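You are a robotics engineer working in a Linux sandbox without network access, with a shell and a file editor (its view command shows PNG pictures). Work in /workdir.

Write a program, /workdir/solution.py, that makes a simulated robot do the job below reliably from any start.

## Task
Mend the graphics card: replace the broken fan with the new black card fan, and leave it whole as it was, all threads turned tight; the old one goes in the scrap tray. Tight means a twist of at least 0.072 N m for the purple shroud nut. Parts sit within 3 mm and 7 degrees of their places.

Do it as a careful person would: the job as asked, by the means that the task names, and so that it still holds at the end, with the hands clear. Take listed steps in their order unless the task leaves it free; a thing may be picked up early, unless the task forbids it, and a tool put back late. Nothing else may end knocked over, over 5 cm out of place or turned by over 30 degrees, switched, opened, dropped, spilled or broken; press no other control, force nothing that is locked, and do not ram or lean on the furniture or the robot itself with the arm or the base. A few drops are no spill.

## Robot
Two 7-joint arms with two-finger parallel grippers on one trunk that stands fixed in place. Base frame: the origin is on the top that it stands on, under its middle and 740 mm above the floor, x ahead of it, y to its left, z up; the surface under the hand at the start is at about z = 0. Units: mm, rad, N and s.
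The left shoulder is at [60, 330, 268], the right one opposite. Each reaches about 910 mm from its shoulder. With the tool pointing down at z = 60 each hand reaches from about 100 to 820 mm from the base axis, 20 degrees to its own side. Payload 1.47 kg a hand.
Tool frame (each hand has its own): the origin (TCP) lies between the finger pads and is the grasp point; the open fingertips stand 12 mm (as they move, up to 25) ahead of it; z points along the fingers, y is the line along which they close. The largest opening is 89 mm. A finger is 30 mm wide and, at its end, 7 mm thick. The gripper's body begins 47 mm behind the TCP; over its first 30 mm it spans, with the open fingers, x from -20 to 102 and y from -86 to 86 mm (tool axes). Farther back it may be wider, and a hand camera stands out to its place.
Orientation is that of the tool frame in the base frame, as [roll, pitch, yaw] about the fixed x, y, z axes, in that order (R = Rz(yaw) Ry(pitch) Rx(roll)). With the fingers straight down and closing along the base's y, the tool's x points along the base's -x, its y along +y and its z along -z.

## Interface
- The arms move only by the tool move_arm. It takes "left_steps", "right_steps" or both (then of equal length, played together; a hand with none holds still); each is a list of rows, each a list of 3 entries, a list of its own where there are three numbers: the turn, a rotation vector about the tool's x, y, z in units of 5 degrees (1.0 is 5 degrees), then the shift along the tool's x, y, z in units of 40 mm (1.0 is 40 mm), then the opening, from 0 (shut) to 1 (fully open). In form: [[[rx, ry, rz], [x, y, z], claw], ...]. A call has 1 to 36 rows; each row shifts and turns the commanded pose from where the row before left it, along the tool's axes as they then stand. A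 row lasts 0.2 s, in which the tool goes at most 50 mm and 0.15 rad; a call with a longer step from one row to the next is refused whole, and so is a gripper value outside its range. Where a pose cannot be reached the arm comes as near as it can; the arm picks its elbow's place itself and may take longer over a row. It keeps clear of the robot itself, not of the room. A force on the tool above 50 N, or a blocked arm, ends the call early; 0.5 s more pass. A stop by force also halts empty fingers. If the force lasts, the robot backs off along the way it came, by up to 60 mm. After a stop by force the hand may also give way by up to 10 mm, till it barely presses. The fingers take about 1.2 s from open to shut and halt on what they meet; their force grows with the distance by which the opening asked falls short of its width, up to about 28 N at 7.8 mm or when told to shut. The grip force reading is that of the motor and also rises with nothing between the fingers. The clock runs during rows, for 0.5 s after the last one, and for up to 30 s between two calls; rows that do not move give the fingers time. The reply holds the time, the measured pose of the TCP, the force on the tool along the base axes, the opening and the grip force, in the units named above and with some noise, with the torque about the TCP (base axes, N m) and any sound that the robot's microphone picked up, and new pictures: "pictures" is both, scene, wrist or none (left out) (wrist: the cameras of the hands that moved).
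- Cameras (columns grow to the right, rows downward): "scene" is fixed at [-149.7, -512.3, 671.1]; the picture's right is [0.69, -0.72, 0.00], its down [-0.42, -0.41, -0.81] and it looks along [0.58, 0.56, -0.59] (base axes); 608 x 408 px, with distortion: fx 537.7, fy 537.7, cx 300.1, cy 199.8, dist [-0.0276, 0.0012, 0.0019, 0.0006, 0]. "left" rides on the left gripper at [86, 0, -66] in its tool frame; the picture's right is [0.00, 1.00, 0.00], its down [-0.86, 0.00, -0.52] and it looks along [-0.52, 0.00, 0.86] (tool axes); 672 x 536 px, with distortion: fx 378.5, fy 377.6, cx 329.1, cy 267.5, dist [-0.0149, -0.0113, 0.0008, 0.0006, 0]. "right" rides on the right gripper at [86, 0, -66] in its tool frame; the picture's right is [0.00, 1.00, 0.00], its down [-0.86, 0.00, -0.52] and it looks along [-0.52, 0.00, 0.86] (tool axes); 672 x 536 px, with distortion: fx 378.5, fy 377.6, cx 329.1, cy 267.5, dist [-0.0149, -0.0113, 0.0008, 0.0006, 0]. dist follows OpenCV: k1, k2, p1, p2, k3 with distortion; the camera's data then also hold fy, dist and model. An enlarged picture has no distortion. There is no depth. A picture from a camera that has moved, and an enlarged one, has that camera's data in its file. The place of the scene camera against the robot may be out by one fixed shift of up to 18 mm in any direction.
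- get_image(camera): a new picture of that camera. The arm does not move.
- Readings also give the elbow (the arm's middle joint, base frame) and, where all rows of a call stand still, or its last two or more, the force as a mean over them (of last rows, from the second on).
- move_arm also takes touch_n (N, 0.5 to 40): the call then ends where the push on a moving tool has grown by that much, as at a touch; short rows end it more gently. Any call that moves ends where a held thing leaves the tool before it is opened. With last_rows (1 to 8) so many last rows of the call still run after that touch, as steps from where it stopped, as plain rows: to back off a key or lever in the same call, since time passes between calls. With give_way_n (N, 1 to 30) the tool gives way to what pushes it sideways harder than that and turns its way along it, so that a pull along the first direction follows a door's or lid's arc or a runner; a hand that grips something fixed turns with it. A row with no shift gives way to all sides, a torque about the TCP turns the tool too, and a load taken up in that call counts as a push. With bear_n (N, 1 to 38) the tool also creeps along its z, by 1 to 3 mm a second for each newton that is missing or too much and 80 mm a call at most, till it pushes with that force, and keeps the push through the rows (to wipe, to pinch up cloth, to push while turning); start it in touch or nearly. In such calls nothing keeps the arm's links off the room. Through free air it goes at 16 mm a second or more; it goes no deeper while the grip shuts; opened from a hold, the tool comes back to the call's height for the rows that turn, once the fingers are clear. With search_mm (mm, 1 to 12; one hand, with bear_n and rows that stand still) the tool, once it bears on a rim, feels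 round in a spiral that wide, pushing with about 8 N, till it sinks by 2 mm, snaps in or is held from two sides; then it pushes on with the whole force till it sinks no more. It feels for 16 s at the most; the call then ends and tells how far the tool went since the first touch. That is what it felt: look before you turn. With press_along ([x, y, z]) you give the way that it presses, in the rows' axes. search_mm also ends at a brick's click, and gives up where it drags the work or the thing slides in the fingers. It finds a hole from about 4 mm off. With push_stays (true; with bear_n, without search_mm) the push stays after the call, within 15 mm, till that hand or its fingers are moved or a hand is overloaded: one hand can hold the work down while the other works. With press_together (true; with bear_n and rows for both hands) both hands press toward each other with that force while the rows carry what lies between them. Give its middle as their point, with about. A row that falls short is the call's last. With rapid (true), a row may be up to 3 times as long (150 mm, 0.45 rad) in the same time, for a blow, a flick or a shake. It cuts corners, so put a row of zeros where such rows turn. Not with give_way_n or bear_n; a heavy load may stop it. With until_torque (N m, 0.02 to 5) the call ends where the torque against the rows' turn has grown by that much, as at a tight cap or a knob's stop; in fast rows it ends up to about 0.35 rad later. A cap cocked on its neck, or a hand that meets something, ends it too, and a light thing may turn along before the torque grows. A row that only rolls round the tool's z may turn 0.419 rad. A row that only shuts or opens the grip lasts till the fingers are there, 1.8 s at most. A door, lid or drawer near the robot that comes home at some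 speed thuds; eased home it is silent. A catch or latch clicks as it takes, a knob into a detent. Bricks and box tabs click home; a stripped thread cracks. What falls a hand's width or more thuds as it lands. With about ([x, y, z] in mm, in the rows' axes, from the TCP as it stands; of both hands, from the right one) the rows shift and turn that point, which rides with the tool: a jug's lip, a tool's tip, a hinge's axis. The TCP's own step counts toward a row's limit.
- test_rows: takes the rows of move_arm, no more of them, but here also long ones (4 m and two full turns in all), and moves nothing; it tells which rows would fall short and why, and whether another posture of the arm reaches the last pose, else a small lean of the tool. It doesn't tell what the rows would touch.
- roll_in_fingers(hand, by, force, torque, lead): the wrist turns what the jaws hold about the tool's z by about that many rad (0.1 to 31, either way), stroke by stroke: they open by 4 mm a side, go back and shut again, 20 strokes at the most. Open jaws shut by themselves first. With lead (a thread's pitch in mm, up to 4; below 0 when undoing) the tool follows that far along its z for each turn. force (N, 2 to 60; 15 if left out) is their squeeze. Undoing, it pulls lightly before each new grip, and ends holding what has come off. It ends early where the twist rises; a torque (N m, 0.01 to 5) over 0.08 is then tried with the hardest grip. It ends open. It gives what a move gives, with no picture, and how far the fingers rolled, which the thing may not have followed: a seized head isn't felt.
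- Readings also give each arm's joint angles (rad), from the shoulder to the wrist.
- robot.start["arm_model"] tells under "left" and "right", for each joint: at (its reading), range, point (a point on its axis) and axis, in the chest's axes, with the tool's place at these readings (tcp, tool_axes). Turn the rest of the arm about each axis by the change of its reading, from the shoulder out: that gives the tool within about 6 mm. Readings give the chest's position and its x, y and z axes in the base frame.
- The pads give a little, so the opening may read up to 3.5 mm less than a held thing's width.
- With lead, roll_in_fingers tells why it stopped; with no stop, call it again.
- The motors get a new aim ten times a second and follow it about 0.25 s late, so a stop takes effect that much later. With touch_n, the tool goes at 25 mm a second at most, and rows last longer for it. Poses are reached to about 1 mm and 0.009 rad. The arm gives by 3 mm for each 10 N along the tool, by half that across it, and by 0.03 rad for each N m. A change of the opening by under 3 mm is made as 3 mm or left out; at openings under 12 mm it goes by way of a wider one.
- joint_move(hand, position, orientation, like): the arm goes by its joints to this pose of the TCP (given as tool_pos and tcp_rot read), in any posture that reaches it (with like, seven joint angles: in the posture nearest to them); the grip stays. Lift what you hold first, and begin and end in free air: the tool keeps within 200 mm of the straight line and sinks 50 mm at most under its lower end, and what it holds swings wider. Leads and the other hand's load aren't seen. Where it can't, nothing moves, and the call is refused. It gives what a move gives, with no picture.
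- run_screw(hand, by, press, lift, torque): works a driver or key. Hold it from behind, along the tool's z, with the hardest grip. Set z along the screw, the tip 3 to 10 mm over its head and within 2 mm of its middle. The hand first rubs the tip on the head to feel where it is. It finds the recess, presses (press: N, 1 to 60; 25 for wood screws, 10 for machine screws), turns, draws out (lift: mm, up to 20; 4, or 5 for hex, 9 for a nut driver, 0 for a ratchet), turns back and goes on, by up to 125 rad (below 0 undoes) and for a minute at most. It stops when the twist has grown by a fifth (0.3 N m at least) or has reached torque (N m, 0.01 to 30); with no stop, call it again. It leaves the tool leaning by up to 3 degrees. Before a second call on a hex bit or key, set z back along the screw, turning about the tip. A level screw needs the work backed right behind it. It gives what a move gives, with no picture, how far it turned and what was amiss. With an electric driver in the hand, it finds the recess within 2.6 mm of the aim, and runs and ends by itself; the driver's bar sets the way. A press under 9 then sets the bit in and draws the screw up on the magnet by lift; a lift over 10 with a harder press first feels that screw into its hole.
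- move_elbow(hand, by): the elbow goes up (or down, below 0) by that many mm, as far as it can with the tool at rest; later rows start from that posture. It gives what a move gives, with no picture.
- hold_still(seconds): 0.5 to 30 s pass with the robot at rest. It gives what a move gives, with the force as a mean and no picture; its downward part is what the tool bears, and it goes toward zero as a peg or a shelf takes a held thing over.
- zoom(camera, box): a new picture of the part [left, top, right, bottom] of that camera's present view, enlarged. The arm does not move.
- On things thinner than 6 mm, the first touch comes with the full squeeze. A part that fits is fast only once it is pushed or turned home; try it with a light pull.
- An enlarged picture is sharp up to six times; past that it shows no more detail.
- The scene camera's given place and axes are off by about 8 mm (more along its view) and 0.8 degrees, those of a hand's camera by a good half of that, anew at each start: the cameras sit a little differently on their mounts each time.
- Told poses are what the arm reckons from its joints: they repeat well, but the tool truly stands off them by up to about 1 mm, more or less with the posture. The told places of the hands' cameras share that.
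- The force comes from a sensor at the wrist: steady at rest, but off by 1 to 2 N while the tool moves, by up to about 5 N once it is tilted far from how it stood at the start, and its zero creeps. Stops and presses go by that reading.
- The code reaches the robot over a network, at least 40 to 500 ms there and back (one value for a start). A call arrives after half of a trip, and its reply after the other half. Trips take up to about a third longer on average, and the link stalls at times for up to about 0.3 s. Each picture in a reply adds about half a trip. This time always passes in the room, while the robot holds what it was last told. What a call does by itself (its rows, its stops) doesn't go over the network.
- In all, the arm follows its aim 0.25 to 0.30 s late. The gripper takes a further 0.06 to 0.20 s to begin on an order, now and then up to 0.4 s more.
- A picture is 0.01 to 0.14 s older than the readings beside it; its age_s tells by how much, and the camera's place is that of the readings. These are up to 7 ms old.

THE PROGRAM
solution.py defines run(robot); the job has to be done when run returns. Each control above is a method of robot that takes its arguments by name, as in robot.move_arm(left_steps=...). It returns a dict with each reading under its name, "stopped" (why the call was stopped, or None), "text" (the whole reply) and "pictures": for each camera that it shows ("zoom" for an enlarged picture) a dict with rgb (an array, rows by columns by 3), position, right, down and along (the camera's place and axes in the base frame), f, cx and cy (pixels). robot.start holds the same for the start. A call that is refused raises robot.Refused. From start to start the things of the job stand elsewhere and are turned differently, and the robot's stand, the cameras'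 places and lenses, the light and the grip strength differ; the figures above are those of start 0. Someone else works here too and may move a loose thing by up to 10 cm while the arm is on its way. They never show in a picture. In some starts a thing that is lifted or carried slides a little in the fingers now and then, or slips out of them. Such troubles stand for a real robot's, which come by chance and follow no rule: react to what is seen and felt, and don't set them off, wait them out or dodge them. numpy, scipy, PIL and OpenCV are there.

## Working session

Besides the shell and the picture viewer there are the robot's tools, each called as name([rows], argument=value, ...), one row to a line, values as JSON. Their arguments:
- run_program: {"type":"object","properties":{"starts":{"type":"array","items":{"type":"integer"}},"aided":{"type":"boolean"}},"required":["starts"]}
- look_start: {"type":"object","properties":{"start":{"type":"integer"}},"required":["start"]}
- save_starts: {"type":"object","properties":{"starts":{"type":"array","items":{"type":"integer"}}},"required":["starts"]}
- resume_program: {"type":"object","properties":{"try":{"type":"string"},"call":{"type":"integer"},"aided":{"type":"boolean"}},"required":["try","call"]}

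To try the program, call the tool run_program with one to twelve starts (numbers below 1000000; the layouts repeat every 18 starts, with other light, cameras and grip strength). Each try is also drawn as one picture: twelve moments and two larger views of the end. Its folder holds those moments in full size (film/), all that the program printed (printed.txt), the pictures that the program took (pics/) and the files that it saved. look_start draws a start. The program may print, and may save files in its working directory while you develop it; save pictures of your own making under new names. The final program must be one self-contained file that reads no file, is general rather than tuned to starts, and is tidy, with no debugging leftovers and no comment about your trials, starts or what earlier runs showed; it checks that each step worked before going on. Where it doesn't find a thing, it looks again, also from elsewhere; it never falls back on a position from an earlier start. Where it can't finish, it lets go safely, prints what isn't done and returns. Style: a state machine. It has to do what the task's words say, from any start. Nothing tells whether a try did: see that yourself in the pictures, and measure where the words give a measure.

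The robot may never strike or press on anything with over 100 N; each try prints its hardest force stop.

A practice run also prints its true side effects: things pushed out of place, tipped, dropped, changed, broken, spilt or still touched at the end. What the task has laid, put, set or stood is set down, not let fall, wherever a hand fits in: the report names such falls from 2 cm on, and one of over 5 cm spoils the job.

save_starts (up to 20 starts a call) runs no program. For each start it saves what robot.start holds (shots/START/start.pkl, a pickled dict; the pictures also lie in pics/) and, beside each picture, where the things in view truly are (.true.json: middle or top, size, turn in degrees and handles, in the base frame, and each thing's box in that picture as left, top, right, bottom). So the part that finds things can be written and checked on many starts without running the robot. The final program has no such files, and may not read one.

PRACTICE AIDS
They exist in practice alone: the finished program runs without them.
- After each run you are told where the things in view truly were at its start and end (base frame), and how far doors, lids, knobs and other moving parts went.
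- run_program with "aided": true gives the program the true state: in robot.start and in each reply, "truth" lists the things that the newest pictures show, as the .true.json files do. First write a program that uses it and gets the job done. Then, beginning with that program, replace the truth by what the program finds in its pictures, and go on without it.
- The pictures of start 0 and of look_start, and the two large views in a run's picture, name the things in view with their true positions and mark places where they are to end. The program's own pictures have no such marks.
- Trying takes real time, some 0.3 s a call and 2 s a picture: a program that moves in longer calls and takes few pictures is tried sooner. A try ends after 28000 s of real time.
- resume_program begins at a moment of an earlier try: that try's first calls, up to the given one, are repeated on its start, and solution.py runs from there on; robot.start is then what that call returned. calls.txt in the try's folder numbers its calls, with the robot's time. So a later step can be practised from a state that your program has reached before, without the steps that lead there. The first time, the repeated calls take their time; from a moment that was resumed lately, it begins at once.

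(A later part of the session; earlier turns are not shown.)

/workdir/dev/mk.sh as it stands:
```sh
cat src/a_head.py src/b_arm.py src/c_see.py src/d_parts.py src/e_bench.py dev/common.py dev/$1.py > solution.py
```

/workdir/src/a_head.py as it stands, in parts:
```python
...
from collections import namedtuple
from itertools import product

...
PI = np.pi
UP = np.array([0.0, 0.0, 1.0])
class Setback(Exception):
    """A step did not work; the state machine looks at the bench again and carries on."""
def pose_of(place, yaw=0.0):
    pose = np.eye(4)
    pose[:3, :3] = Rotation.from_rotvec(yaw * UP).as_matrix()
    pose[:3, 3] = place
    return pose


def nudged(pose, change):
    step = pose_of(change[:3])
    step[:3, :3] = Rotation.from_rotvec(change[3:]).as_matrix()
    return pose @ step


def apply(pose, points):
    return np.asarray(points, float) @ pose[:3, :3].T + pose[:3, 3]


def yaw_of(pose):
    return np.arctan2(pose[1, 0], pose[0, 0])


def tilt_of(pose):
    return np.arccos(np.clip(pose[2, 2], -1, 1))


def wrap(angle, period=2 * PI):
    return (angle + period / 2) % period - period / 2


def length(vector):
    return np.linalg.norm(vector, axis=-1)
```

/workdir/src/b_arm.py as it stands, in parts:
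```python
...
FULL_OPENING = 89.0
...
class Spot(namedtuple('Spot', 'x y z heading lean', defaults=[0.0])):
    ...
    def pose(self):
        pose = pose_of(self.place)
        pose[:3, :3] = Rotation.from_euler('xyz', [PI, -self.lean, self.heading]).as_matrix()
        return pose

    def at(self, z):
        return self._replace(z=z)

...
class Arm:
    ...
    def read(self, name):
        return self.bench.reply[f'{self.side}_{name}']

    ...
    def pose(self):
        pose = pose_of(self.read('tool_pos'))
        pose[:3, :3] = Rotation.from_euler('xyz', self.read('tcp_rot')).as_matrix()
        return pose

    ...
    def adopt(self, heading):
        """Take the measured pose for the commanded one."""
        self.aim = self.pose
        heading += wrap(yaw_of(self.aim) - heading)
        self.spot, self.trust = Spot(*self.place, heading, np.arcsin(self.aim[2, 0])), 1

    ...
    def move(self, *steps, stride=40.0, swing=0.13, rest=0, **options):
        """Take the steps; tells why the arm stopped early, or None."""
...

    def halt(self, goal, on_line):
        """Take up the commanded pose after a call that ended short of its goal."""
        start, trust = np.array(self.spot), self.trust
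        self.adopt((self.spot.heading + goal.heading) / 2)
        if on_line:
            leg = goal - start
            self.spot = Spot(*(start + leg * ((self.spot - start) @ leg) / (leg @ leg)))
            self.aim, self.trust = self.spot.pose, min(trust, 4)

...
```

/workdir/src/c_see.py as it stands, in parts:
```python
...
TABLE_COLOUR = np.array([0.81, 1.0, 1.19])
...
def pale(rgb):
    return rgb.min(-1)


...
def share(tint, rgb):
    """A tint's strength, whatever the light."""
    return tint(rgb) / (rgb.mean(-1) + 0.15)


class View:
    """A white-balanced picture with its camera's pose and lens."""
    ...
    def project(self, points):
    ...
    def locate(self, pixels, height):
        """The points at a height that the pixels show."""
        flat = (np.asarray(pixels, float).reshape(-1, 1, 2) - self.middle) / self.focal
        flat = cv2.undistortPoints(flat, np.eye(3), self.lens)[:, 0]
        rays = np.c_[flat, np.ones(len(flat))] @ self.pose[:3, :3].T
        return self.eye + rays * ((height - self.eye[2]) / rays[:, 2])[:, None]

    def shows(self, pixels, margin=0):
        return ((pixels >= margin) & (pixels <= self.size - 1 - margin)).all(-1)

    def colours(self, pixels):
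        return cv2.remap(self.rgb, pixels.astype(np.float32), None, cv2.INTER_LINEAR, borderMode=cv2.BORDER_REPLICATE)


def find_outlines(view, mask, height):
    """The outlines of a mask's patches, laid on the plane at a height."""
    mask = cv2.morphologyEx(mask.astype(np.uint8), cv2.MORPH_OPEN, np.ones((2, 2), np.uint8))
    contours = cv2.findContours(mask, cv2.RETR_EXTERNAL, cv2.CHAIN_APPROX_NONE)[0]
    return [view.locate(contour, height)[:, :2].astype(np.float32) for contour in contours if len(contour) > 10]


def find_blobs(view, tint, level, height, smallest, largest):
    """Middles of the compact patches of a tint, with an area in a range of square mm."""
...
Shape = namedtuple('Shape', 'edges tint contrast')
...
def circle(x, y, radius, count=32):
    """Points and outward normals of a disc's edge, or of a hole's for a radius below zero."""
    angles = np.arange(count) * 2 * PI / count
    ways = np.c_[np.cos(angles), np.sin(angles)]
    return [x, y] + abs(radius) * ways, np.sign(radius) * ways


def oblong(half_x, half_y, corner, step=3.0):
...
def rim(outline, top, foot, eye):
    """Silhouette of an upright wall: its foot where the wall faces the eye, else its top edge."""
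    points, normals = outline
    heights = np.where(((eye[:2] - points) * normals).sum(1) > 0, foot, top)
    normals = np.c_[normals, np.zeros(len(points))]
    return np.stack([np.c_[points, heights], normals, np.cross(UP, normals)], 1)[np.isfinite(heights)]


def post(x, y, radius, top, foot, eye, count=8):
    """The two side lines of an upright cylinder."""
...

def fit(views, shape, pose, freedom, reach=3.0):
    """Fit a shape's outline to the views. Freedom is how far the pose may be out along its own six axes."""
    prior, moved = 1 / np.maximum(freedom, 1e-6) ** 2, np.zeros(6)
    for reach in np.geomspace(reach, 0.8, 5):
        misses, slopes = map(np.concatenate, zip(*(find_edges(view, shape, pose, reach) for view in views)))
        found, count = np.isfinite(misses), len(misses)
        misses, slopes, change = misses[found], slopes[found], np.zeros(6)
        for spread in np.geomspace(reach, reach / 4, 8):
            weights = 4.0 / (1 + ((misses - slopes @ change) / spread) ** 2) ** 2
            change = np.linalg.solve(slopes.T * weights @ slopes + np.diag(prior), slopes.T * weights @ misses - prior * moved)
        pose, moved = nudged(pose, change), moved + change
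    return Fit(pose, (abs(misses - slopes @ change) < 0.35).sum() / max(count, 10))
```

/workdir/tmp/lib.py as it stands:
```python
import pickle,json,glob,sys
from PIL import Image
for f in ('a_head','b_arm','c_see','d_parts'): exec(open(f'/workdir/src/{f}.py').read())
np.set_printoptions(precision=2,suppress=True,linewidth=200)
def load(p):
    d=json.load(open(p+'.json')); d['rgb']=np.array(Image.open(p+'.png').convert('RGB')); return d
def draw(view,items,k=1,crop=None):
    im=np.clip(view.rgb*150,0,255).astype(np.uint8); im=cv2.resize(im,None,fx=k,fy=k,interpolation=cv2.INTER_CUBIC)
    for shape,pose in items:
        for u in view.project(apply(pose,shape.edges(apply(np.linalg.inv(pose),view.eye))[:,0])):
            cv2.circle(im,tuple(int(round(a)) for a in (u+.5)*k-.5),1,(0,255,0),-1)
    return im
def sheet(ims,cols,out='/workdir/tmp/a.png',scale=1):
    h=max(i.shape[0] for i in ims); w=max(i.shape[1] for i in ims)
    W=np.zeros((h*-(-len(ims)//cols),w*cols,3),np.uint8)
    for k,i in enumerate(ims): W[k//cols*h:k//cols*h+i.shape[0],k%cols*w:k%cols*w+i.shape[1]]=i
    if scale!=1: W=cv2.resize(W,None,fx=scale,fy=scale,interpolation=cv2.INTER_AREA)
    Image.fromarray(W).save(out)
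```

View /workdir/tmp/a.png

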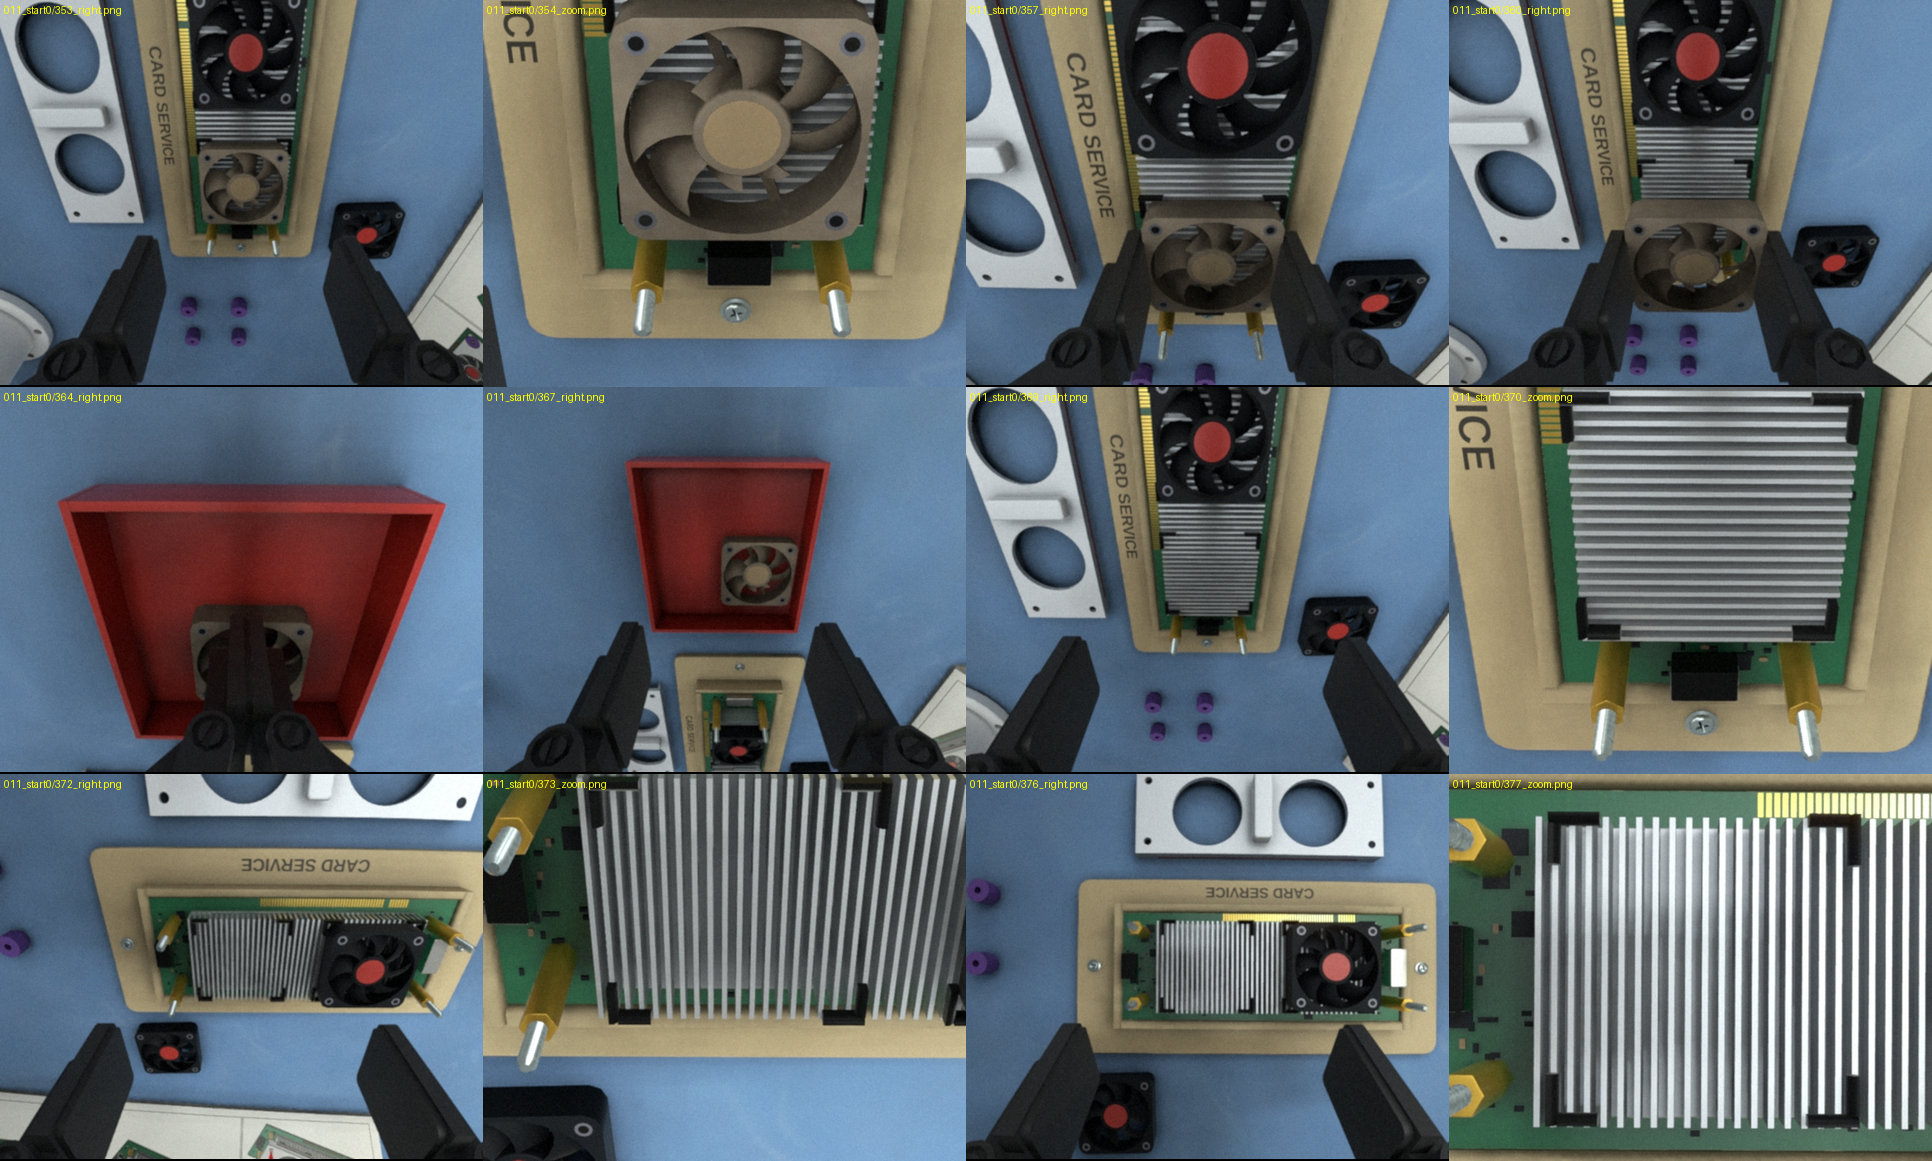

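```bash
cd /workdir && cat > tmp/t7.py <<'E'
exec(open('tmp/lib.py').read())
M,G,_=pickle.load(open('tmp/mounts.pkl','rb'))[0]
def ortho(v,c,half,k,z):
    g=np.arange(-half,half,1/k); P=np.stack([c[0]+g[None,:]+0*g[:,None],c[1]-g[:,None]+0*g[None,:],np.full((len(g),len(g)),z)],-1)
    im=np.clip(v.colours(v.project(P))**.7*170,0,255).astype(np.uint8)
    for t in range(-half,half+1,5):
        for a in range(-half,half+1,5): cv2.circle(im,(int((t+half)*k),int((a+half)*k)),1,(0,255,0) if t%25 or a%25 else (255,0,255),-1)
    return im
L=lambda n:View(load('runs/011_start0/pics/'+n),M,G)
sheet([ortho(L('377_zoom'),(330,-136),35,9,33),ortho(L('370_zoom'),(330,-136),35,9,33),ortho(L('354_zoom'),(330,-136),35,9,42),ortho(L('357_right'),(330,-64),35,9,42),ortho(L('376_right'),(330,-64),35,9,42),ortho(L('377_zoom'),(330,-170),35,9,42)],3)
E
python tmp/t7.py
```

```text
(no output)
```

View /workdir/tmp/a.png

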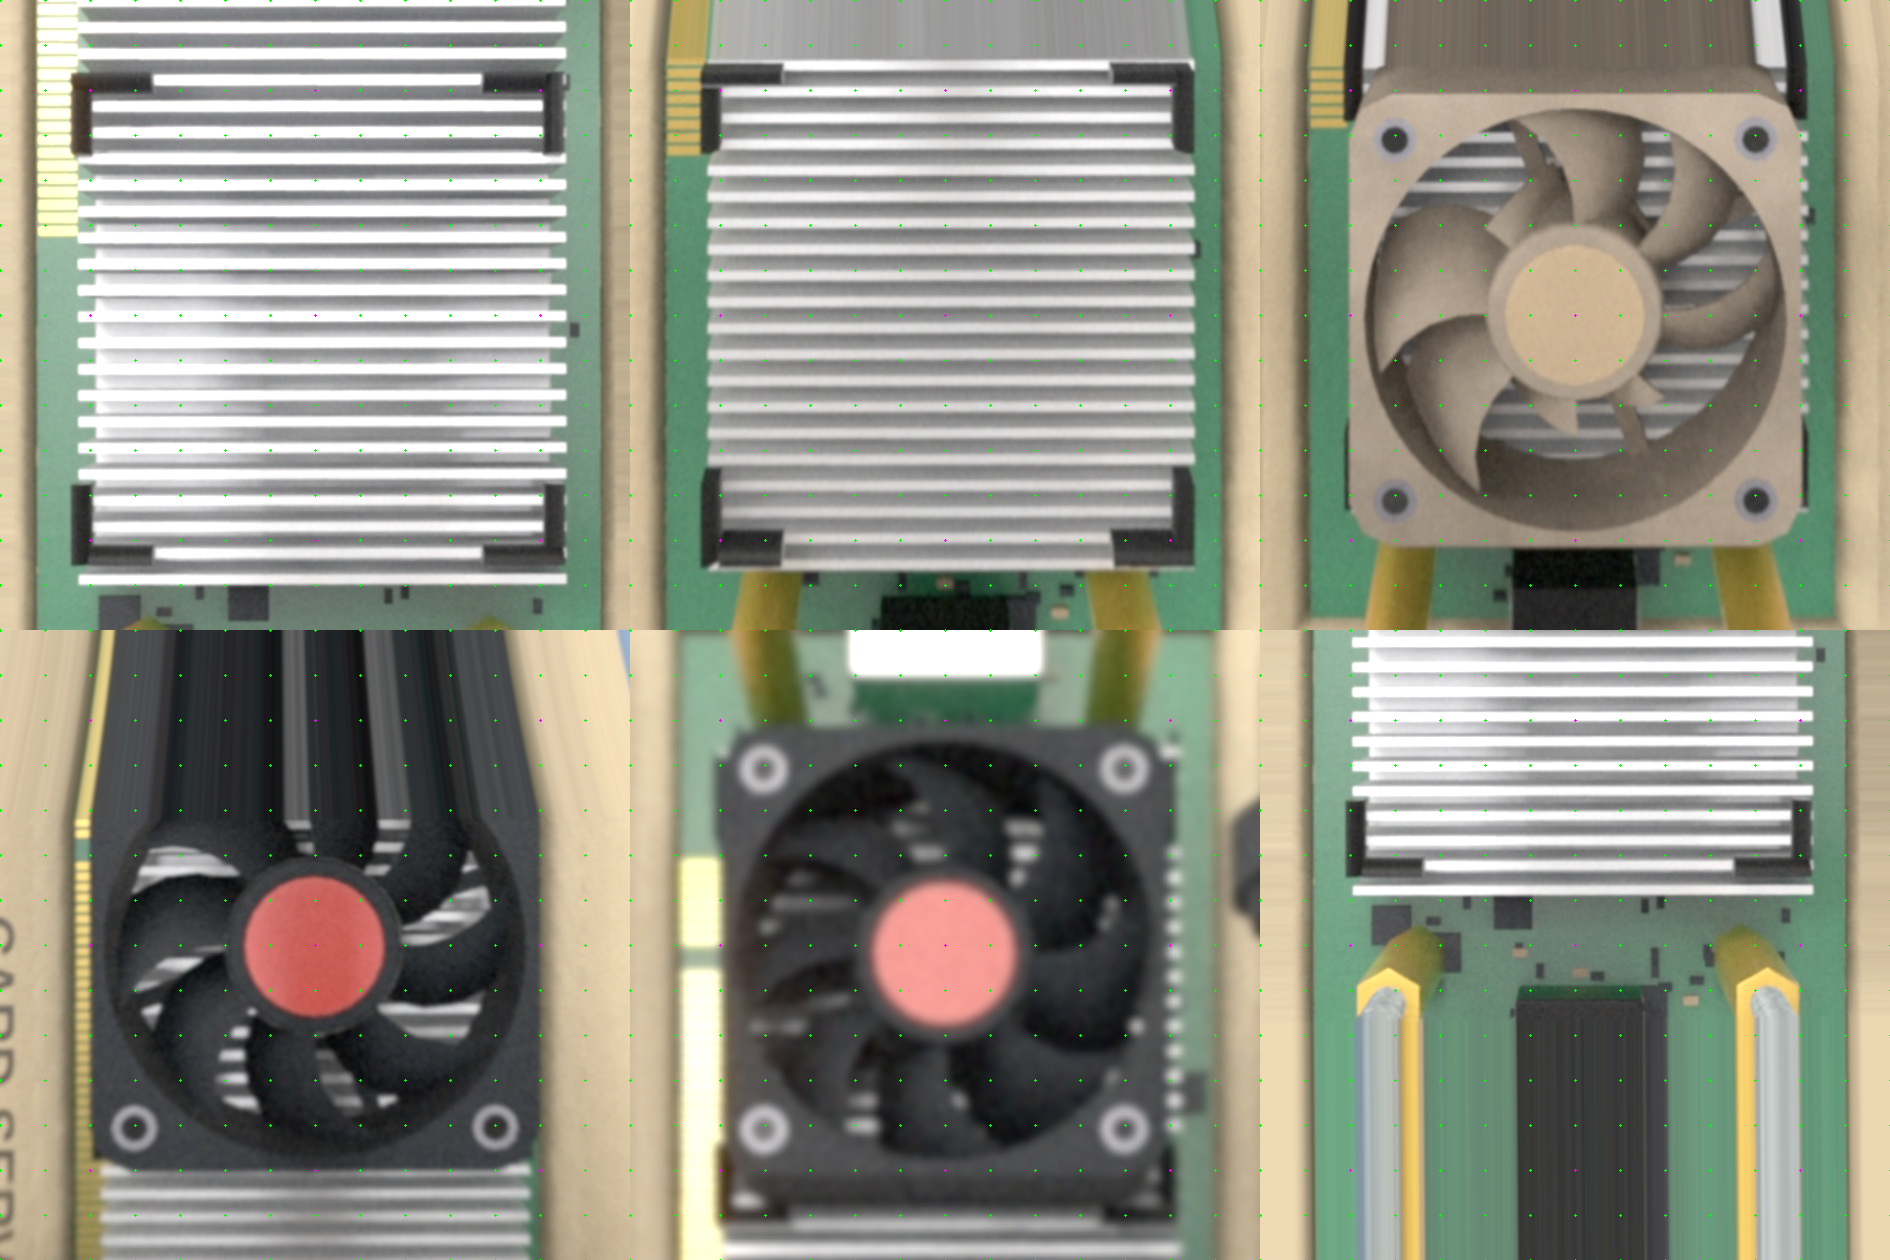

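```bash
cd /workdir && grep -h -i "roll" runs/00[5-9]_start0/printed.txt runs/010_start0/printed.txt | sed -e 's/left_[^|]*|//g' -e 's/joint angles[^|]*|//; s/elbow[^|]*|//; s/chest[^|]*|//g; s/tcp_rot[^|]*|//; s/right_//g' | cut -c1-330 | head -30; grep -B1 roll_in runs/009_start0/calls.txt | head -40; grep -i -B2 -A6 "left the tool" runs/010_start0/printed.txt | cut -c1-200 | head -30
```

```text
roll_in_fingers {'hand': 'right', 'by': -31, 'lead': -1.0} 
    clock: 190.7 | tool_pos: [351.3, -176.3, 75.9] |  contact_force: [0.1, 0.1, -0.3] | mean force: [0.03, -0.04, -0.4] | moment: [-0.01, 0.02, 0.0] | opening: 24.8 | gripper_force: 0.1 | fingers rolled: -16.581 | strokes: 6
{'stopped': None, 'clock': 190.7, 'left_tool_pos': [380.3, 249.6, 299.6], 'left_tcp_rot': [3.141, 0.0, 3.141], 'left_contact_force': [-0.1, 0.2, -0.2], 'left_mean force': [-0.06, 0.2, -0.14], 'left_moment': [-0.03, -0.03, 0.0], 'left_opening': 88.8, 'left_gripper_force': 0.0, 'left_joint angles': [0.541, -0.527, -0.234, 2.309, -
roll_in_fingers {'hand': 'right', 'by': -31, 'lead': -1.0} 
    clock: 263.4 | tool_pos: [350.8, -177.2, 82.7] |  contact_force: [-0.1, -0.3, 0.1] | moment: [0.05, -0.02, 0.0] | opening: 16.0 | gripper_force: 27.5 | fingers rolled: -15.708 | strokes: 6 | stopped: it has come off its thread and is still held
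{'stopped': None, 'text': 'right hand would fall short: row 2, 3 (row 2: joint 2, 7 at its end (1 is at the shoulder); short by 37.0 mm and 0.0 rad; another posture of the arm reaches the last pose)', 'right hand would fall short': 'row 2, 3 (row 2: joint 2, 7 at its end (1 is at the shoulder); short by 37.0 mm and 0.0 rad; anot
roll_in_fingers {'hand': 'right', 'by': 31, 'lead': 1.0, 'torque': 0.1} 
    clock: 335.3 | tool_pos: [350.6, -176.3, 74.8] |  contact_force: [-0.2, -0.1, 0.2] | mean force: [-0.13, 0.02, 0.23] | moment: [0.03, -0.03, 0.0] | opening: 24.8 | gripper_force: 0.1 |  fingers rolled: 21.118 | strokes: 7
roll_in_fingers {'hand': 'right', 'by': 31, 'lead': 1.0, 'torque': 0.1} 
    clock: 404.7 | tool_pos: [350.8, -176.0, 72.6] |  contact_force: [-0.4, 0.1, 0.0] | mean force: [-0.38, 0.01, 0.01] | moment: [-0.02, -0.06, -0.01] | opening: 25.2 | gripper_force: 0.1 |  fingers rolled: 16.424 | strokes: 8 | stopped: the twist at the wrist rose to the torque asked for
    T purple shroud nut [329.0, -290.0, 7.0] 120.0 0 [0.0, 13.0]
right go [ 225. -100.  125.] {} -> [224.8 -99.7 124.9] [-0.002  0.    -0.   ] F [0.1, -0.1, 0.4] [0.01, 0.0, 0.0] op 10.0 17.5 None t 528.5
right go [ 225. -100.   50.] {} -> [ 224.7 -100.1  115.1] [-0.002  0.002 -0.   ] F [-0.2, -0.2, 0.3] [0.03, -0.03, 0.0] op 0.0 21.2 stopped in row 1 (right hand): the held thing left the tool; the com
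Traceback (most recent call last):
  File "solution.py", line 85, in run
```

```bash
cd /workdir && python - <<'E'
import re
s=open('src/c_see.py').read()
s=s.replace('''def fit(views, shape, pose, freedom, reach=3.0):
    """Fit a shape's outline to the views. Freedom is how far the pose may be out along its own six axes."""''','''def fit(views, shapes, pose, freedom, reach=3.0):
    """Fit outlines to the views. Freedom is how far the pose may be out along its own six axes."""''')
s=s.replace("for view in views)))","for view, shape in product(views, shapes))))")
open('src/c_see.py','w').write(s)
E
cat > src/d_parts.py <<'E'
# ---------------------------------------------------------------- the parts
# A loose part's frame lies in the middle of its top face; the card's lies on the table under its middle.

STUDS = [(-21.0, -76.0), (21.0, -76.0), (21.0, 76.0), (-21.0, 76.0)]
SEAT_Y = 36.0
FAN_TOP, PLATE_TOP, STUD_TOP, NUT_TOP = 42.0, 45.0, 54.0, 58.5
FAN_MARKS = [(-20.0, -20.0), (20.0, -20.0), (20.0, 20.0), (-20.0, 20.0)]
HUB_DEPTH = 0.9


def nut_edges(eye):
    return np.concatenate([rim(circle(0, 0, 7.8), 0, -10.3, eye), rim(circle(0, 0, -2.32, 24), 0, 0, eye),
                           post(0, 0, 7.95, -1, -9, eye, 4)])


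def shroud_edges(eye):
    holes = [rim(circle(0, y, -23.0), 0, -3, eye) for y in (-SEAT_Y, SEAT_Y)]
    return np.concatenate(holes + [rim(oblong(29, 84, 2), 0, np.nan, eye)])


def hub_edges(eye):
    return rim(circle(0, 0, 7.8), -HUB_DEPTH, -HUB_DEPTH, eye)


def mark_edges(eye):
    return np.concatenate([rim(circle(x, y, -1.55, 12), 0, 0, eye) for x, y in FAN_MARKS])


def standoff_edges(eye):
    return np.concatenate([post(x, y, 3.8, FAN_TOP - 1, 26, eye, 10) for x, y in STUDS])


def bracket_edges(eye):
    runs = [(sx * 25.25, sy * run, -sx, 0) for sx, sy, run in product((1, -1), (1, -1), np.linspace(19.5, 24, 6))]
    runs = np.array(runs + [(y, x, ny, nx) for x, y, nx, ny in runs])
    return rim((runs[:, :2] - [0, SEAT_Y], runs[:, 2:]), 33.0, 30.0, eye)


def stud_edges(eye):
    return np.concatenate([post(0, 0, 2.0, -1.5, -7.5, eye), rim(circle(0, 0, 2.0, 16), -0.8, np.nan, eye)])


NUT = Shape(nut_edges, purple, 0.04)
SHROUD = Shape(shroud_edges, pale, 0.12)
HUB = Shape(hub_edges, red, 0.15)
MARKS = Shape(mark_edges, pale, 0.1)
STANDOFFS = Shape(standoff_edges, warm, 0.1)
BRACKETS = Shape(bracket_edges, dark, 0.3)
STUD = Shape(stud_edges, dark, 0.1)
E
cat > tmp/t8.py <<'E'
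exec(open('tmp/lib.py').read())
M,G,_=pickle.load(open('tmp/mounts.pkl','rb'))[0]
L=lambda n:View(load('runs/011_start0/pics/'+n),M,G)
C=pose_of([330,-100,0.]); ims=[]
def p(t,f,ref): print(t,f.pose[:3,3]-ref,Rotation.from_matrix(f.pose[:3,:3]).as_rotvec()*100,round(f.support,2))
for ns in (['369_right'],['370_zoom'],['372_right'],['373_zoom'],['376_right'],['377_zoom'],['369_right','372_right','376_right'],['370_zoom','373_zoom','377_zoom']):
    vs=[L(n+'.png'[:0]) for n in ns]
    for nm,sh in (('standoffs',[STANDOFFS]),('brackets',[BRACKETS]),('both',[STANDOFFS,BRACKETS])):
        f=fit(vs,sh,C,[2,2,0,0,0,.02],1.5); p(f'{ns} {nm}',f,C[:3,3])
    if len(ns)==1: ims.append(draw(vs[0],[(STANDOFFS,f.pose),(BRACKETS,f.pose)]))
for n,c in (('354_zoom',[330,-136,42]),('353_right',[330,-136,42]),('353_right',[330,-64,42]),('357_right',[330,-136,42]),('372_right',[330,-64,42]),('376_right',[330,-64,42]),('369_right',[330,-64,42])):
    for fr in ([2,2,0,0,0,.05],[2,2,3,.1,.1,.05]): p(n,fit([L(n)],[MARKS],pose_of(np.array(c,float)),fr,1.2),c)
sheet(ims,3,scale=.95)
E
python tmp/t8.py
```

```text
['369_right'] standoffs [-0.03  0.59 -0.  ] [-0.    0.    0.06] 0.85
['369_right'] brackets [-0.44  0.66 -0.  ] [-0.   -0.    0.15] 0.48
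['369_right'] both [-0.32  0.65  0.  ] [-0.  -0.   0.4] 0.67
['370_zoom'] standoffs [ 0.11 -0.02 -0.  ] [0.   0.   0.17] 0.78
['370_zoom'] brackets [ 0.53  0.35 -0.  ] [0.   0.   0.09] 0.75
['370_zoom'] both [-0.15  0.32 -0.  ] [ 0.   -0.    0.42] 0.76
['372_right'] standoffs [ 0.12 -0.74  0.  ] [0.   0.   0.67] 0.79
['372_right'] brackets [-0.89 -0.45 -0.  ] [ 0.   -0.    0.18] 0.71
['372_right'] both [-0.3  -0.12 -0.  ] [ 0.   -0.   -0.35] 0.7
['373_zoom'] standoffs [ 0.55 -1.04  0.  ] [0.   0.   1.25] 0.85
['373_zoom'] brackets [-0.76  0.77  0.  ] [-0.   -0.    0.13] 0.48
['373_zoom'] both [ 0.3  -0.73  0.  ] [0.   0.   0.63] 0.81
['376_right'] standoffs [-0.01 -0.59 -0.  ] [0.   0.   0.11] 0.85
['376_right'] brackets [-0.16 -0.34 -0.  ] [ 0.   -0.   -0.01] 0.71
['376_right'] both [-0.03 -0.48  0.  ] [0.  0.  0.1] 0.85
['377_zoom'] standoffs [0.17 0.04 0.  ] [-0.    0.    0.19] 0.62
['377_zoom'] brackets [ 0.44 -0.78 -0.  ] [0.   0.   0.03] 0.79
['377_zoom'] both [ 0.14 -0.75 -0.  ] [0.   0.   0.12] 0.68
['369_right', '372_right', '376_right'] standoffs [-0.05 -0.41 -0.  ] [0.   0.   0.12] 0.82
['369_right', '372_right', '376_right'] brackets [ 0.09 -0.44  0.  ] [-0.   -0.    0.42] 0.62
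['369_right', '372_right', '376_right'] both [-0.05 -0.44  0.  ] [-0.   -0.    0.13] 0.76
['370_zoom', '373_zoom', '377_zoom'] standoffs [ 0.15 -0.3  -0.  ] [0.   0.   0.11] 0.76
['370_zoom', '373_zoom', '377_zoom'] brackets [0.45 0.52 0.  ] [0.   0.   0.18] 0.57
['370_zoom', '373_zoom', '377_zoom'] both [ 0.46 -0.76  0.  ] [-0.   0.  -0.1] 0.63
354_zoom [-0.   -0.54  0.  ] [-0.    0.    0.11] 1.0
354_zoom [-0.01 -0.34  0.37] [-0.06  0.05  0.11] 1.0
353_right [-0.03 -0.42 -0.  ] [ 0.    0.   -0.09] 0.92
353_right [-0.02 -0.64 -0.35] [ 0.73  0.46 -0.12] 0.9
353_right [-0.1  -0.04 -0.  ] [0.   0.   0.24] 0.65
353_right [-0.1  -0.07 -0.06] [0.82 0.04 0.25] 0.65
357_right [-0.07 -0.19 -0.  ] [0.   0.   0.02] 1.0
357_right [-0.07 -0.14  0.03] [ 0.31  0.31 -0.13] 0.92
372_right [ 0.3  -0.03 -0.  ] [ 0.   -0.    0.27] 0.42
372_right [ 0.31 -0.05 -0.66] [ 0.12  2.59 -0.  ] 0.4
376_right [ 0.02  0.09 -0.  ] [ 0. -0.  0.] 0.33
376_right [-0.13  0.21 -1.02] [-3.09 -0.2  -0.07] 0.42
369_right [-0.1   0.01 -0.  ] [ 0.   -0.   -0.01] 0.6
369_right [-0.11 -0.02  0.04] [ 0.93 -0.26  0.01] 0.6
```

View /workdir/tmp/a.png

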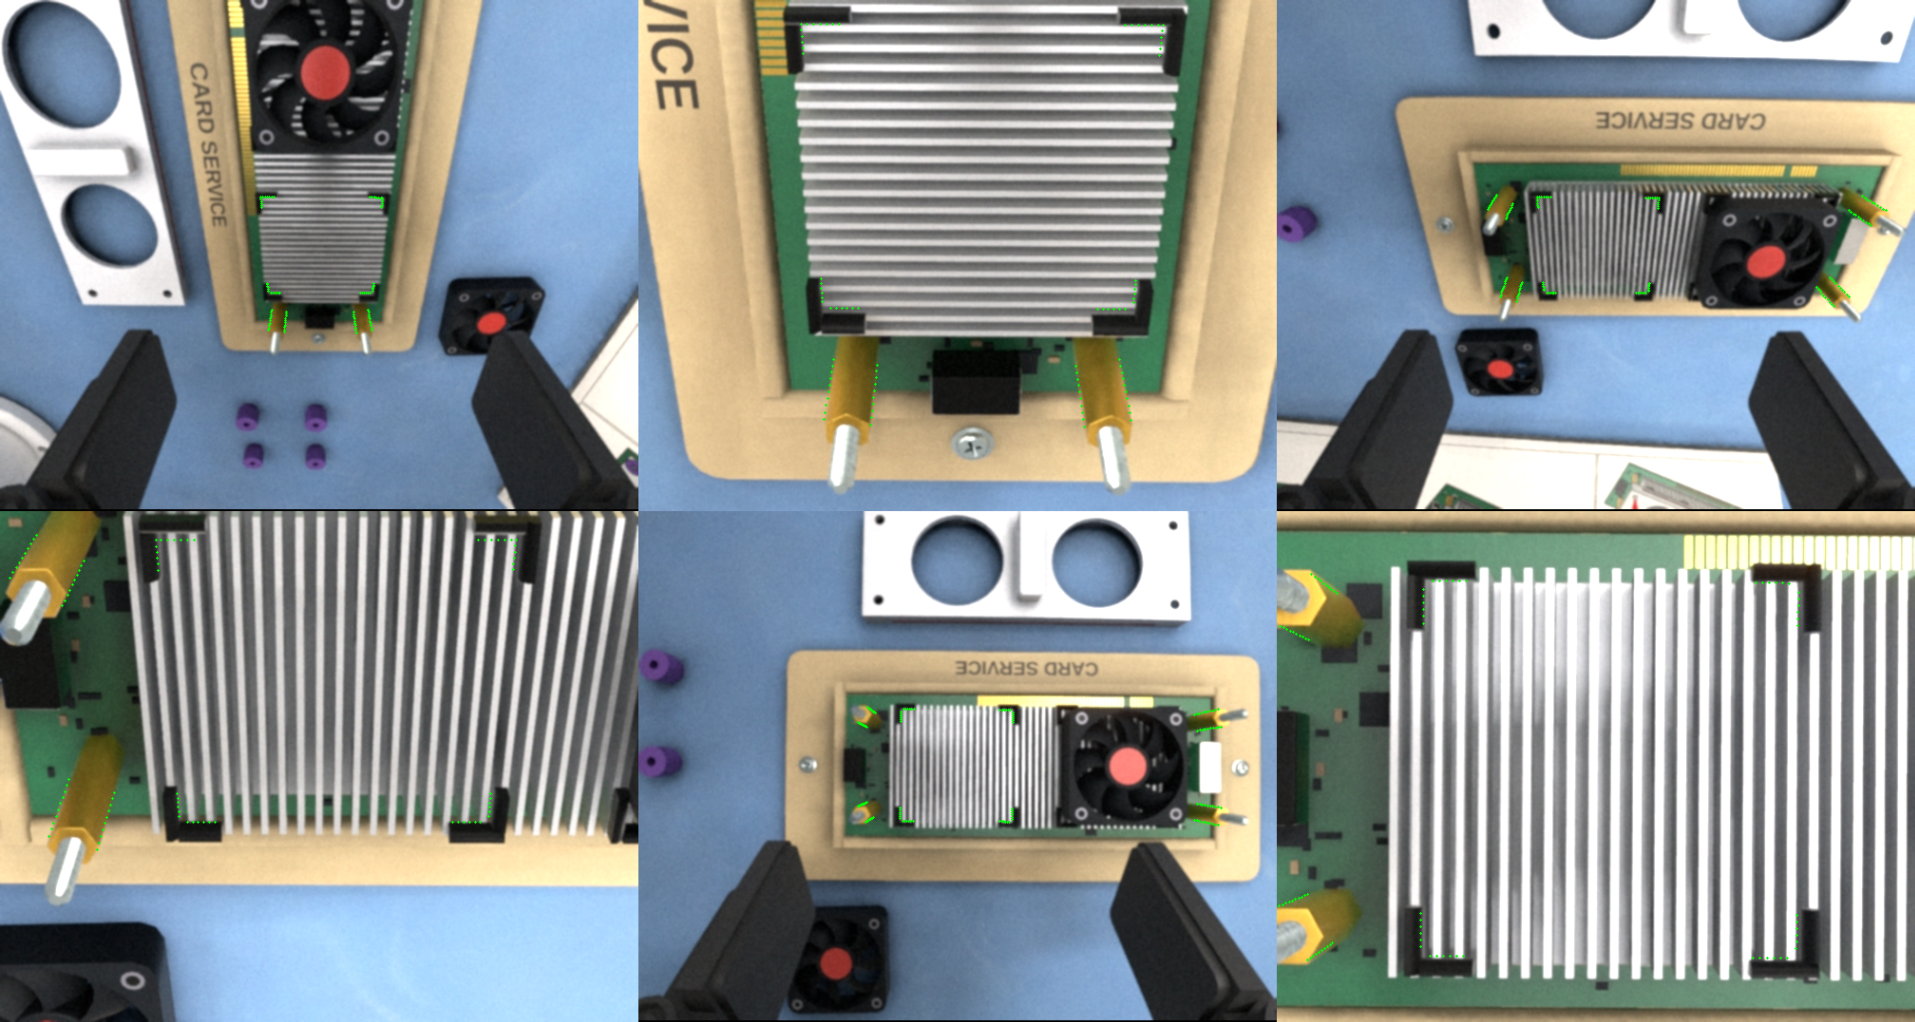

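```bash
cd /workdir && python - <<'E'
s=open('src/d_parts.py').read()
a=s.index('def standoff_edges'); b=s.index('def stud_edges')
s=s[:a]+'''def standoff_edges(eye):
    corners, lines = circle(0, 0, 4.04, 6)[0][:, ::-1], []
    for stud, sign in product(STUDS, (1, -1)):
        toward = np.r_[eye[:2] - stud, 0]
        normal = sign * np.cross(UP, toward) / length(toward)
        corner = stud + corners[(corners @ normal[:2]).argmax()]
        if length(toward) > 0.2 * eye[2]:
            lines += [[[*corner, height], normal, UP] for height in np.linspace(28, FAN_TOP - 1, 12)]
    return np.reshape(lines, (-1, 3, 3))


'''+s[b:]
s=s.replace("BRACKETS = Shape(bracket_edges, dark, 0.3)\n","")
s=s.replace("NUT = Shape","KNURL = Shape").replace("SHROUD = Shape","PLATE = Shape")
s+='''

def spot_nuts(view, height):
    return [pose_of(blob + 4 * UP) for blob in find_blobs(view, purple, 0.12, height - 4, 110, 600)]


def spot_shrouds(view, height):
    """Pairs of fan holes in a pale plate."""
    mask = (pale(view.rgb) > 1.05).astype(np.uint8)
    holes = []
    for contour in cv2.findContours(1 - mask, cv2.RETR_LIST, cv2.CHAIN_APPROX_NONE)[0]:
        if len(contour) > 40:
            middle, sizes, _ = cv2.fitEllipse(cv2.convexHull(view.locate(contour, height)[:, :2].astype(np.float32)).repeat(5, 0))
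            if 34 < min(sizes) and max(sizes) < 60:
                holes.append(np.array([*middle, height]))
    return [pose_of((a + b) / 2, np.arctan2(*(b - a)[1::-1]) + PI / 2)
            for a, b in combinations(holes, 2) if 56 < length(b - a) < 90]


def spot_fans(view, height):
    """Squares of four ring marks."""
    middle, steps = view.locate(view.size / 2, height)[0], np.arange(-130, 130, 1 / 3)
    grid = middle + np.stack([*np.meshgrid(steps, steps), np.zeros((len(steps),) * 2)], -1)
    pixels = view.project(grid)
    top = pale(view.colours(pixels)) + 0.1
    core = cv2.GaussianBlur(top, (0, 0), 1.5)
    ring = np.min([ndimage.shift(core, way, order=0, mode='nearest') for way in circle(0, 0, 6.3, 10)[0]], 0)
    score = ndimage.uniform_filter(ring / core, 3) * view.shows(pixels, 3)
    peaks = np.argwhere((score == ndimage.maximum_filter(score, 13)) & (score > 1.1))
    peaks = tuple(peaks[np.argsort(-score[tuple(peaks.T)])[:40]].T)
    marks, pixels, squares = grid[peaks], pixels[peaks], {}
    for a, b in combinations(range(len(marks)), 2):
        middle, arm = (marks[a] + marks[b]) / 2, np.cross(UP, marks[b] - marks[a]) / 2
        gaps = length(marks - [[middle - arm], [middle + arm]])
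        if 21 < length(arm) < 37 and gaps.min(1).max() < 7:
            corners = [a, gaps[0].argmin(), b, gaps[1].argmin()]
            squares[frozenset(corners)] = corners, pose_of(middle, np.arctan2(arm[1], arm[0]) - 0.75 * PI)
    fans, model = [], np.c_[FAN_MARKS, np.zeros(4)]
    for corners, guess in squares.values():
        best = least_squares(lambda change: (view.project(apply(nudged(guess, change), model)) - pixels[corners]).ravel(),
                             np.zeros(6), x_scale=[30, 30, 30, 1, 1, 1])
        if abs(best.fun).max() < 0.5 * view.focal[0] / length(view.eye - guess[:3, 3]):
            fans.append(nudged(guess, best.x))
    return fans
'''
open('src/d_parts.py','w').write(s)
s=open('src/a_head.py').read().replace("import product","import combinations, product"); open('src/a_head.py','w').write(s)
E
cat > tmp/t8.py <<'E'
exec(open('tmp/lib.py').read())
import time,os
M,G,_=pickle.load(open('tmp/mounts.pkl','rb'))[0]
L=lambda n:View(load('runs/011_start0/pics/'+n),M,G)
C=pose_of([330,-100,0.]); ims=[]
def p(t,f,ref): print(t,f.pose[:3,3]-ref,Rotation.from_matrix(f.pose[:3,:3]).as_rotvec()*100,round(f.support,2))
for ns in (['369_right'],['372_right'],['376_right'],['369_right','372_right'],['370_zoom','373_zoom']):
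    p(ns,fit([L(n) for n in ns],[STANDOFFS],C,[2,2,0,0,0,.02],1.5),C[:3,3])
for f in sorted(glob.glob('runs/011_start0/pics/*.png')):
    n=os.path.basename(f)[:-4]; v=L(n); t=time.time()
    F=spot_fans(v,28); print(n,'%.1f'%(time.time()-t),[(q[:3,3].round(1).tolist(),round(np.degrees(wrap(yaw_of(q),PI/2))),round(np.degrees(tilt_of(q)))) for q in F],'S',[(q[:3,3].round().tolist(),round(np.degrees(wrap(yaw_of(q),PI)))) for q in spot_shrouds(v,28)],'N',len(spot_nuts(v,13.5)))
E
python tmp/t8.py
```

```text
['369_right'] [ 0.01  0.55 -0.  ] [-0.    0.    0.01] 0.81
['372_right'] [-0.04 -0.27 -0.  ] [ 0.    0.   -0.22] 0.7
['376_right'] [-0.01 -0.67 -0.  ] [-0.   0.   0.1] 0.78
['369_right', '372_right'] [ 0.04 -0.35 -0.  ] [ 0.    0.   -0.08] 0.69
['370_zoom', '373_zoom'] [ 0.1  -0.37 -0.  ] [0.   0.   0.17] 0.82
334_right 0.2 [([284.1, -320.8, 41.8], 0, 1)] S [] N 3
343_right 0.1 [] S [] N 0
346_right 0.1 [] S [([216.0, -101.0, 28.0], 0)] N 0
348_right 0.3 [([329.8, -136.2, 41.8], 0, 0), ([329.8, -64.4, 41.8], 0, 0)] S [([226.0, -101.0, 28.0], -2)] N 0
349_zoom 0.2 [([330.2, -136.4, 41.8], 0, 0), ([313.5, -128.9, 62.4], 1, 9), ([316.1, -129.3, 56.8], 0, 11)] S [] N 0
350_zoom 0.2 [([330.0, -64.3, 42.1], 0, 1)] S [] N 0
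353_right 0.2 [([329.9, -136.1, 42.5], 0, 1)] S [([235.0, -96.0, 28.0], 0)] N 1
354_zoom 0.2 [([330.0, -136.4, 42.3], 0, 1)] S [] N 0
357_right 0.1 [([330.0, -136.0, 42.2], 0, 0)] S [([241.0, -93.0, 28.0], -1)] N 0
360_right 0.1 [] S [([238.0, -95.0, 28.0], -1)] N 0
364_right 0.2 [] S [] N 0
367_right 0.2 [([336.9, 115.3, 16.0], -1, 1)] S [] N 0
369_right 0.2 [] S [([236.0, -95.0, 28.0], 0)] N 0
370_zoom 0.1 [] S [] N 0
372_right 0.2 [([330.0, -64.3, 41.9], 0, 0)] S [([228.0, -105.0, 28.0], -1)] N 0
373_zoom 0.3 [([322.8, -138.1, 49.0], -8, 14), ([325.5, -138.7, 43.7], -7, 10)] S [] N 0
376_right 0.2 [([329.8, -64.8, 42.9], 0, 0)] S [([235.0, -104.0, 28.0], 0)] N 2
377_zoom 0.3 [([326.4, -144.2, 43.5], -3, 25), ([334.3, -143.9, 36.5], 6, 16), ([328.9, -140.8, 49.5], -8, 27)] S [] N 0
```

```bash
cd /workdir && python - <<'E'
s=open('src/b_arm.py').read()
s=s.replace('''    def halt(self, goal, on_line):''','''    def go(self, *steps, **options):
        """Take steps that nothing should stand in the way of."""
        stopped = self.move(*steps, **options)
        if stopped:
            raise Setback(stopped)
        if length(self.place - self.spot.place) > 6:
            self.adopt(self.spot.heading)
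            raise Setback('the arm fell short')

    def route(self, spot, level):
        """Up to a level, across, and down to a spot."""
        return [self.spot.at(level)] * bool(self.spot.z < level - 1) + [spot.at(level)] * bool(spot.z < level) + [spot]

    def halt(self, goal, on_line):''')
open('src/b_arm.py','w').write(s)

s=open('src/d_parts.py').read()
s=s.replace("circle(0, 0, 6.3, 10)","circle(0, 0, 6.3, 16)")
s=s.replace('''def hub_edges''','''def tray_edges(eye):
    return rim(oblong(55, 60, 3), 0, -24, eye)


def hub_edges''')
s=s.replace("HUB = Shape","WALLS = Shape(tray_edges, red, 0.2)\nHUB = Shape")
s=s.replace('''            fans.append(nudged(guess, best.x))
    return fans
''','''            fans.append(nudged(guess, best.x))
    return fans


def hub_tint(view, pose, tint, radius=4.0):
    points = np.c_[circle(0, 0, radius, 16)[0], np.zeros(16)]
    return np.median(share(tint, view.colours(view.project(apply(pose, points))[None])))


def spot_black_fans(view, height):
    """Fans with a red hub; from afar, where the marks do not show, red discs in a dark ring."""
    fans = [fan for fan in spot_fans(view, height) if hub_tint(view, fan, red) > 0.25]
    discs = [pose_of(blob + HUB_DEPTH * UP) for blob in find_blobs(view, red, 0.3, height - HUB_DEPTH, 110, 330)]
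    return fans or [disc for disc in discs if hub_tint(view, disc, dark, 13) > -0.66]


def spot_broken_fans(view, height):
    return [fan for fan in spot_fans(view, height) if hub_tint(view, fan, red) < 0.25 and hub_tint(view, fan, warm) > 0.1]


def spot_trays(view, height):
    trays = []
    for outline in find_outlines(view, share(red, view.rgb) > 0.3, height):
        middle, sizes, angle = cv2.minAreaRect(outline)
        if 95 < min(sizes) and max(sizes) < 150:
            trays.append(pose_of([*middle, height], np.radians(angle) + PI / 2 * (sizes[0] > sizes[1])))
    return trays


def spot_cards(view):
    """Four nuts in an oblong round one red hub; the card's y axis points to that hub."""
    nuts = [nut[:3, 3] * [1, 1, 0] for nut in spot_nuts(view, NUT_TOP)]
    diagonals = [(a, b) for a, b in combinations(nuts, 2) if abs(length(b - a) - 2 * length(STUDS[0])) < 10]
    hubs, cards = find_blobs(view, red, 0.3, FAN_TOP, 110, 330), []
    for (a, b), (c, d) in combinations(diagonals, 2):
        along = max(b - a + d - c, b - a + c - d, key=length)
        if length(a + b - c - d) < 12 and abs(min(length(a - c), length(a - d)) - 2 * STUDS[1][0]) < 7:
            ways = [pose_of((a + b + c + d) / 4, np.arctan2(along[1], along[0]) + turn) for turn in (PI / 2, -PI / 2)]
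            ways = [way for way in ways if any(length(hub - apply(way, [0, SEAT_Y, FAN_TOP])) < 10 for hub in hubs)]
            cards += ways * (len(ways) == 1)
    return cards


# Of a kind of part: its outlines and finder; its height and half sizes; the turn after which it looks the same;
# how deep below its top the fingertips take it, how far ahead of the TCP they then are, the open gap and its width.
Kind = namedtuple('Kind', 'shapes spot height half period depth reach gap width')

NUT = Kind([KNURL], spot_nuts, 13.5, (8, 8), 0.0, 10.8, 25.3, 26.0, 15.7)
SHROUD = Kind([PLATE], spot_shrouds, 10.0, (29, 84), PI, -1.7, 25.3, 34.0, 12.0)
BLACK_FAN = Kind([MARKS, HUB], spot_black_fans, 12.0, (25, 25), PI / 2, 8.5, 23.0, 64.0, 50.1)
BROKEN_FAN = BLACK_FAN._replace(shapes=[MARKS], spot=spot_broken_fans)
TRAY = Kind([WALLS], spot_trays, 24.0, (55, 60), PI, 0.0, 0.0, FULL_OPENING, 0.0)


class Part:
    def __init__(self, name, kind, pose):
        self.name, self.kind, self.pose = name, kind, pose

    @property
    def place(self):
        return self.pose[:3, 3]
''')
open('src/d_parts.py','w').write(s)
E
cat > tmp/t9.py <<'E'
exec(open('tmp/lib.py').read())
for s in (1,3,4,5,6,7,8,9,12,15,16,17):
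    D=pickle.load(open(f'runs/012_start{s}/data.pkl','rb'))
    if s==1: print(type(D),len(D),[type(x) for x in D] if not isinstance(D,dict) else list(D))
    break
for s in (1,3,4,5,6,7,8,9,12,15,16,17):
    f=sorted(glob.glob(f'runs/012_start{s}/pics/*right.png'))[0][:-4]; p=load(f)
    G=TABLE_COLOUR/np.median(p['rgb'][:330].reshape(-1,3),0); v=View(p,np.eye(4),G)
    q=lambda L:[(x[:2,3].round().tolist(),round(np.degrees(yaw_of(x)))) for x in L]
    print(s,v.eye.round(),'card',q(spot_cards(v)),'tray',q(spot_trays(v,24)),'fan',q(spot_black_fans(v,12)),[round(hub_tint(v,pose_of(b),dark,13),2) for b in find_blobs(v,red,.3,11,110,330)])
E
python tmp/t9.py
```

```text
<class 'tuple'> 3 [<class 'numpy.ndarray'>, <class 'dict'>, <class 'list'>]
1 [ 339. -270.  395.] card [] tray [] fan [] []
3 [ 348. -330.  422.] card [] tray [] fan [] []
4 [ 301. -254.  380.] card [] tray [] fan [([345.0, -308.0], 0), ([277.0, -43.0], 0)] [np.float32(-0.77), np.float32(-0.8), np.float32(-0.41), np.float32(-0.49)]
5 [ 292. -267.  375.] card [] tray [] fan [] [np.float32(-0.75), np.float32(-0.74), np.float32(-0.78)]
6 [ 348. -331.  350.] card [] tray [] fan [] []
7 [ 276. -151.  389.] card [([279.0, -58.0], 0)] tray [] fan [([279.0, -11.0], 0)] [np.float32(-0.74), np.float32(-0.69), np.float32(-0.45)]
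8 [ 337. -190.  337.] card [] tray [] fan [] [np.float32(-0.82)]
9 [ 259. -309.  417.] card [([281.0, -149.0], 0)] tray [] fan [([283.0, -98.0], 0), ([274.0, -368.0], 0)] [np.float32(-0.77), np.float32(-0.8), np.float32(-0.79), np.float32(-0.44), np.float32(-0.35)]
12 [ 293. -269.  373.] card [([292.0, -100.0], 0)] tray [] fan [([292.0, -45.0], 0)] [np.float32(-0.78), np.float32(-0.5)]
15 [ 344. -172.  345.] card [] tray [] fan [([739.0, -350.0], 0), ([572.0, -154.0], 0), ([556.0, -241.0], 0)] [np.float32(-0.52), np.float32(-0.6), np.float32(-0.57)]
16 [ 289. -272.  369.] card [] tray [] fan [([286.0, -48.0], 0)] [np.float32(-0.52)]
17 [ 313. -234.  373.] card [] tray [] fan [] [np.float32(-0.77), np.float32(-0.81), np.float32(-0.8)]
```

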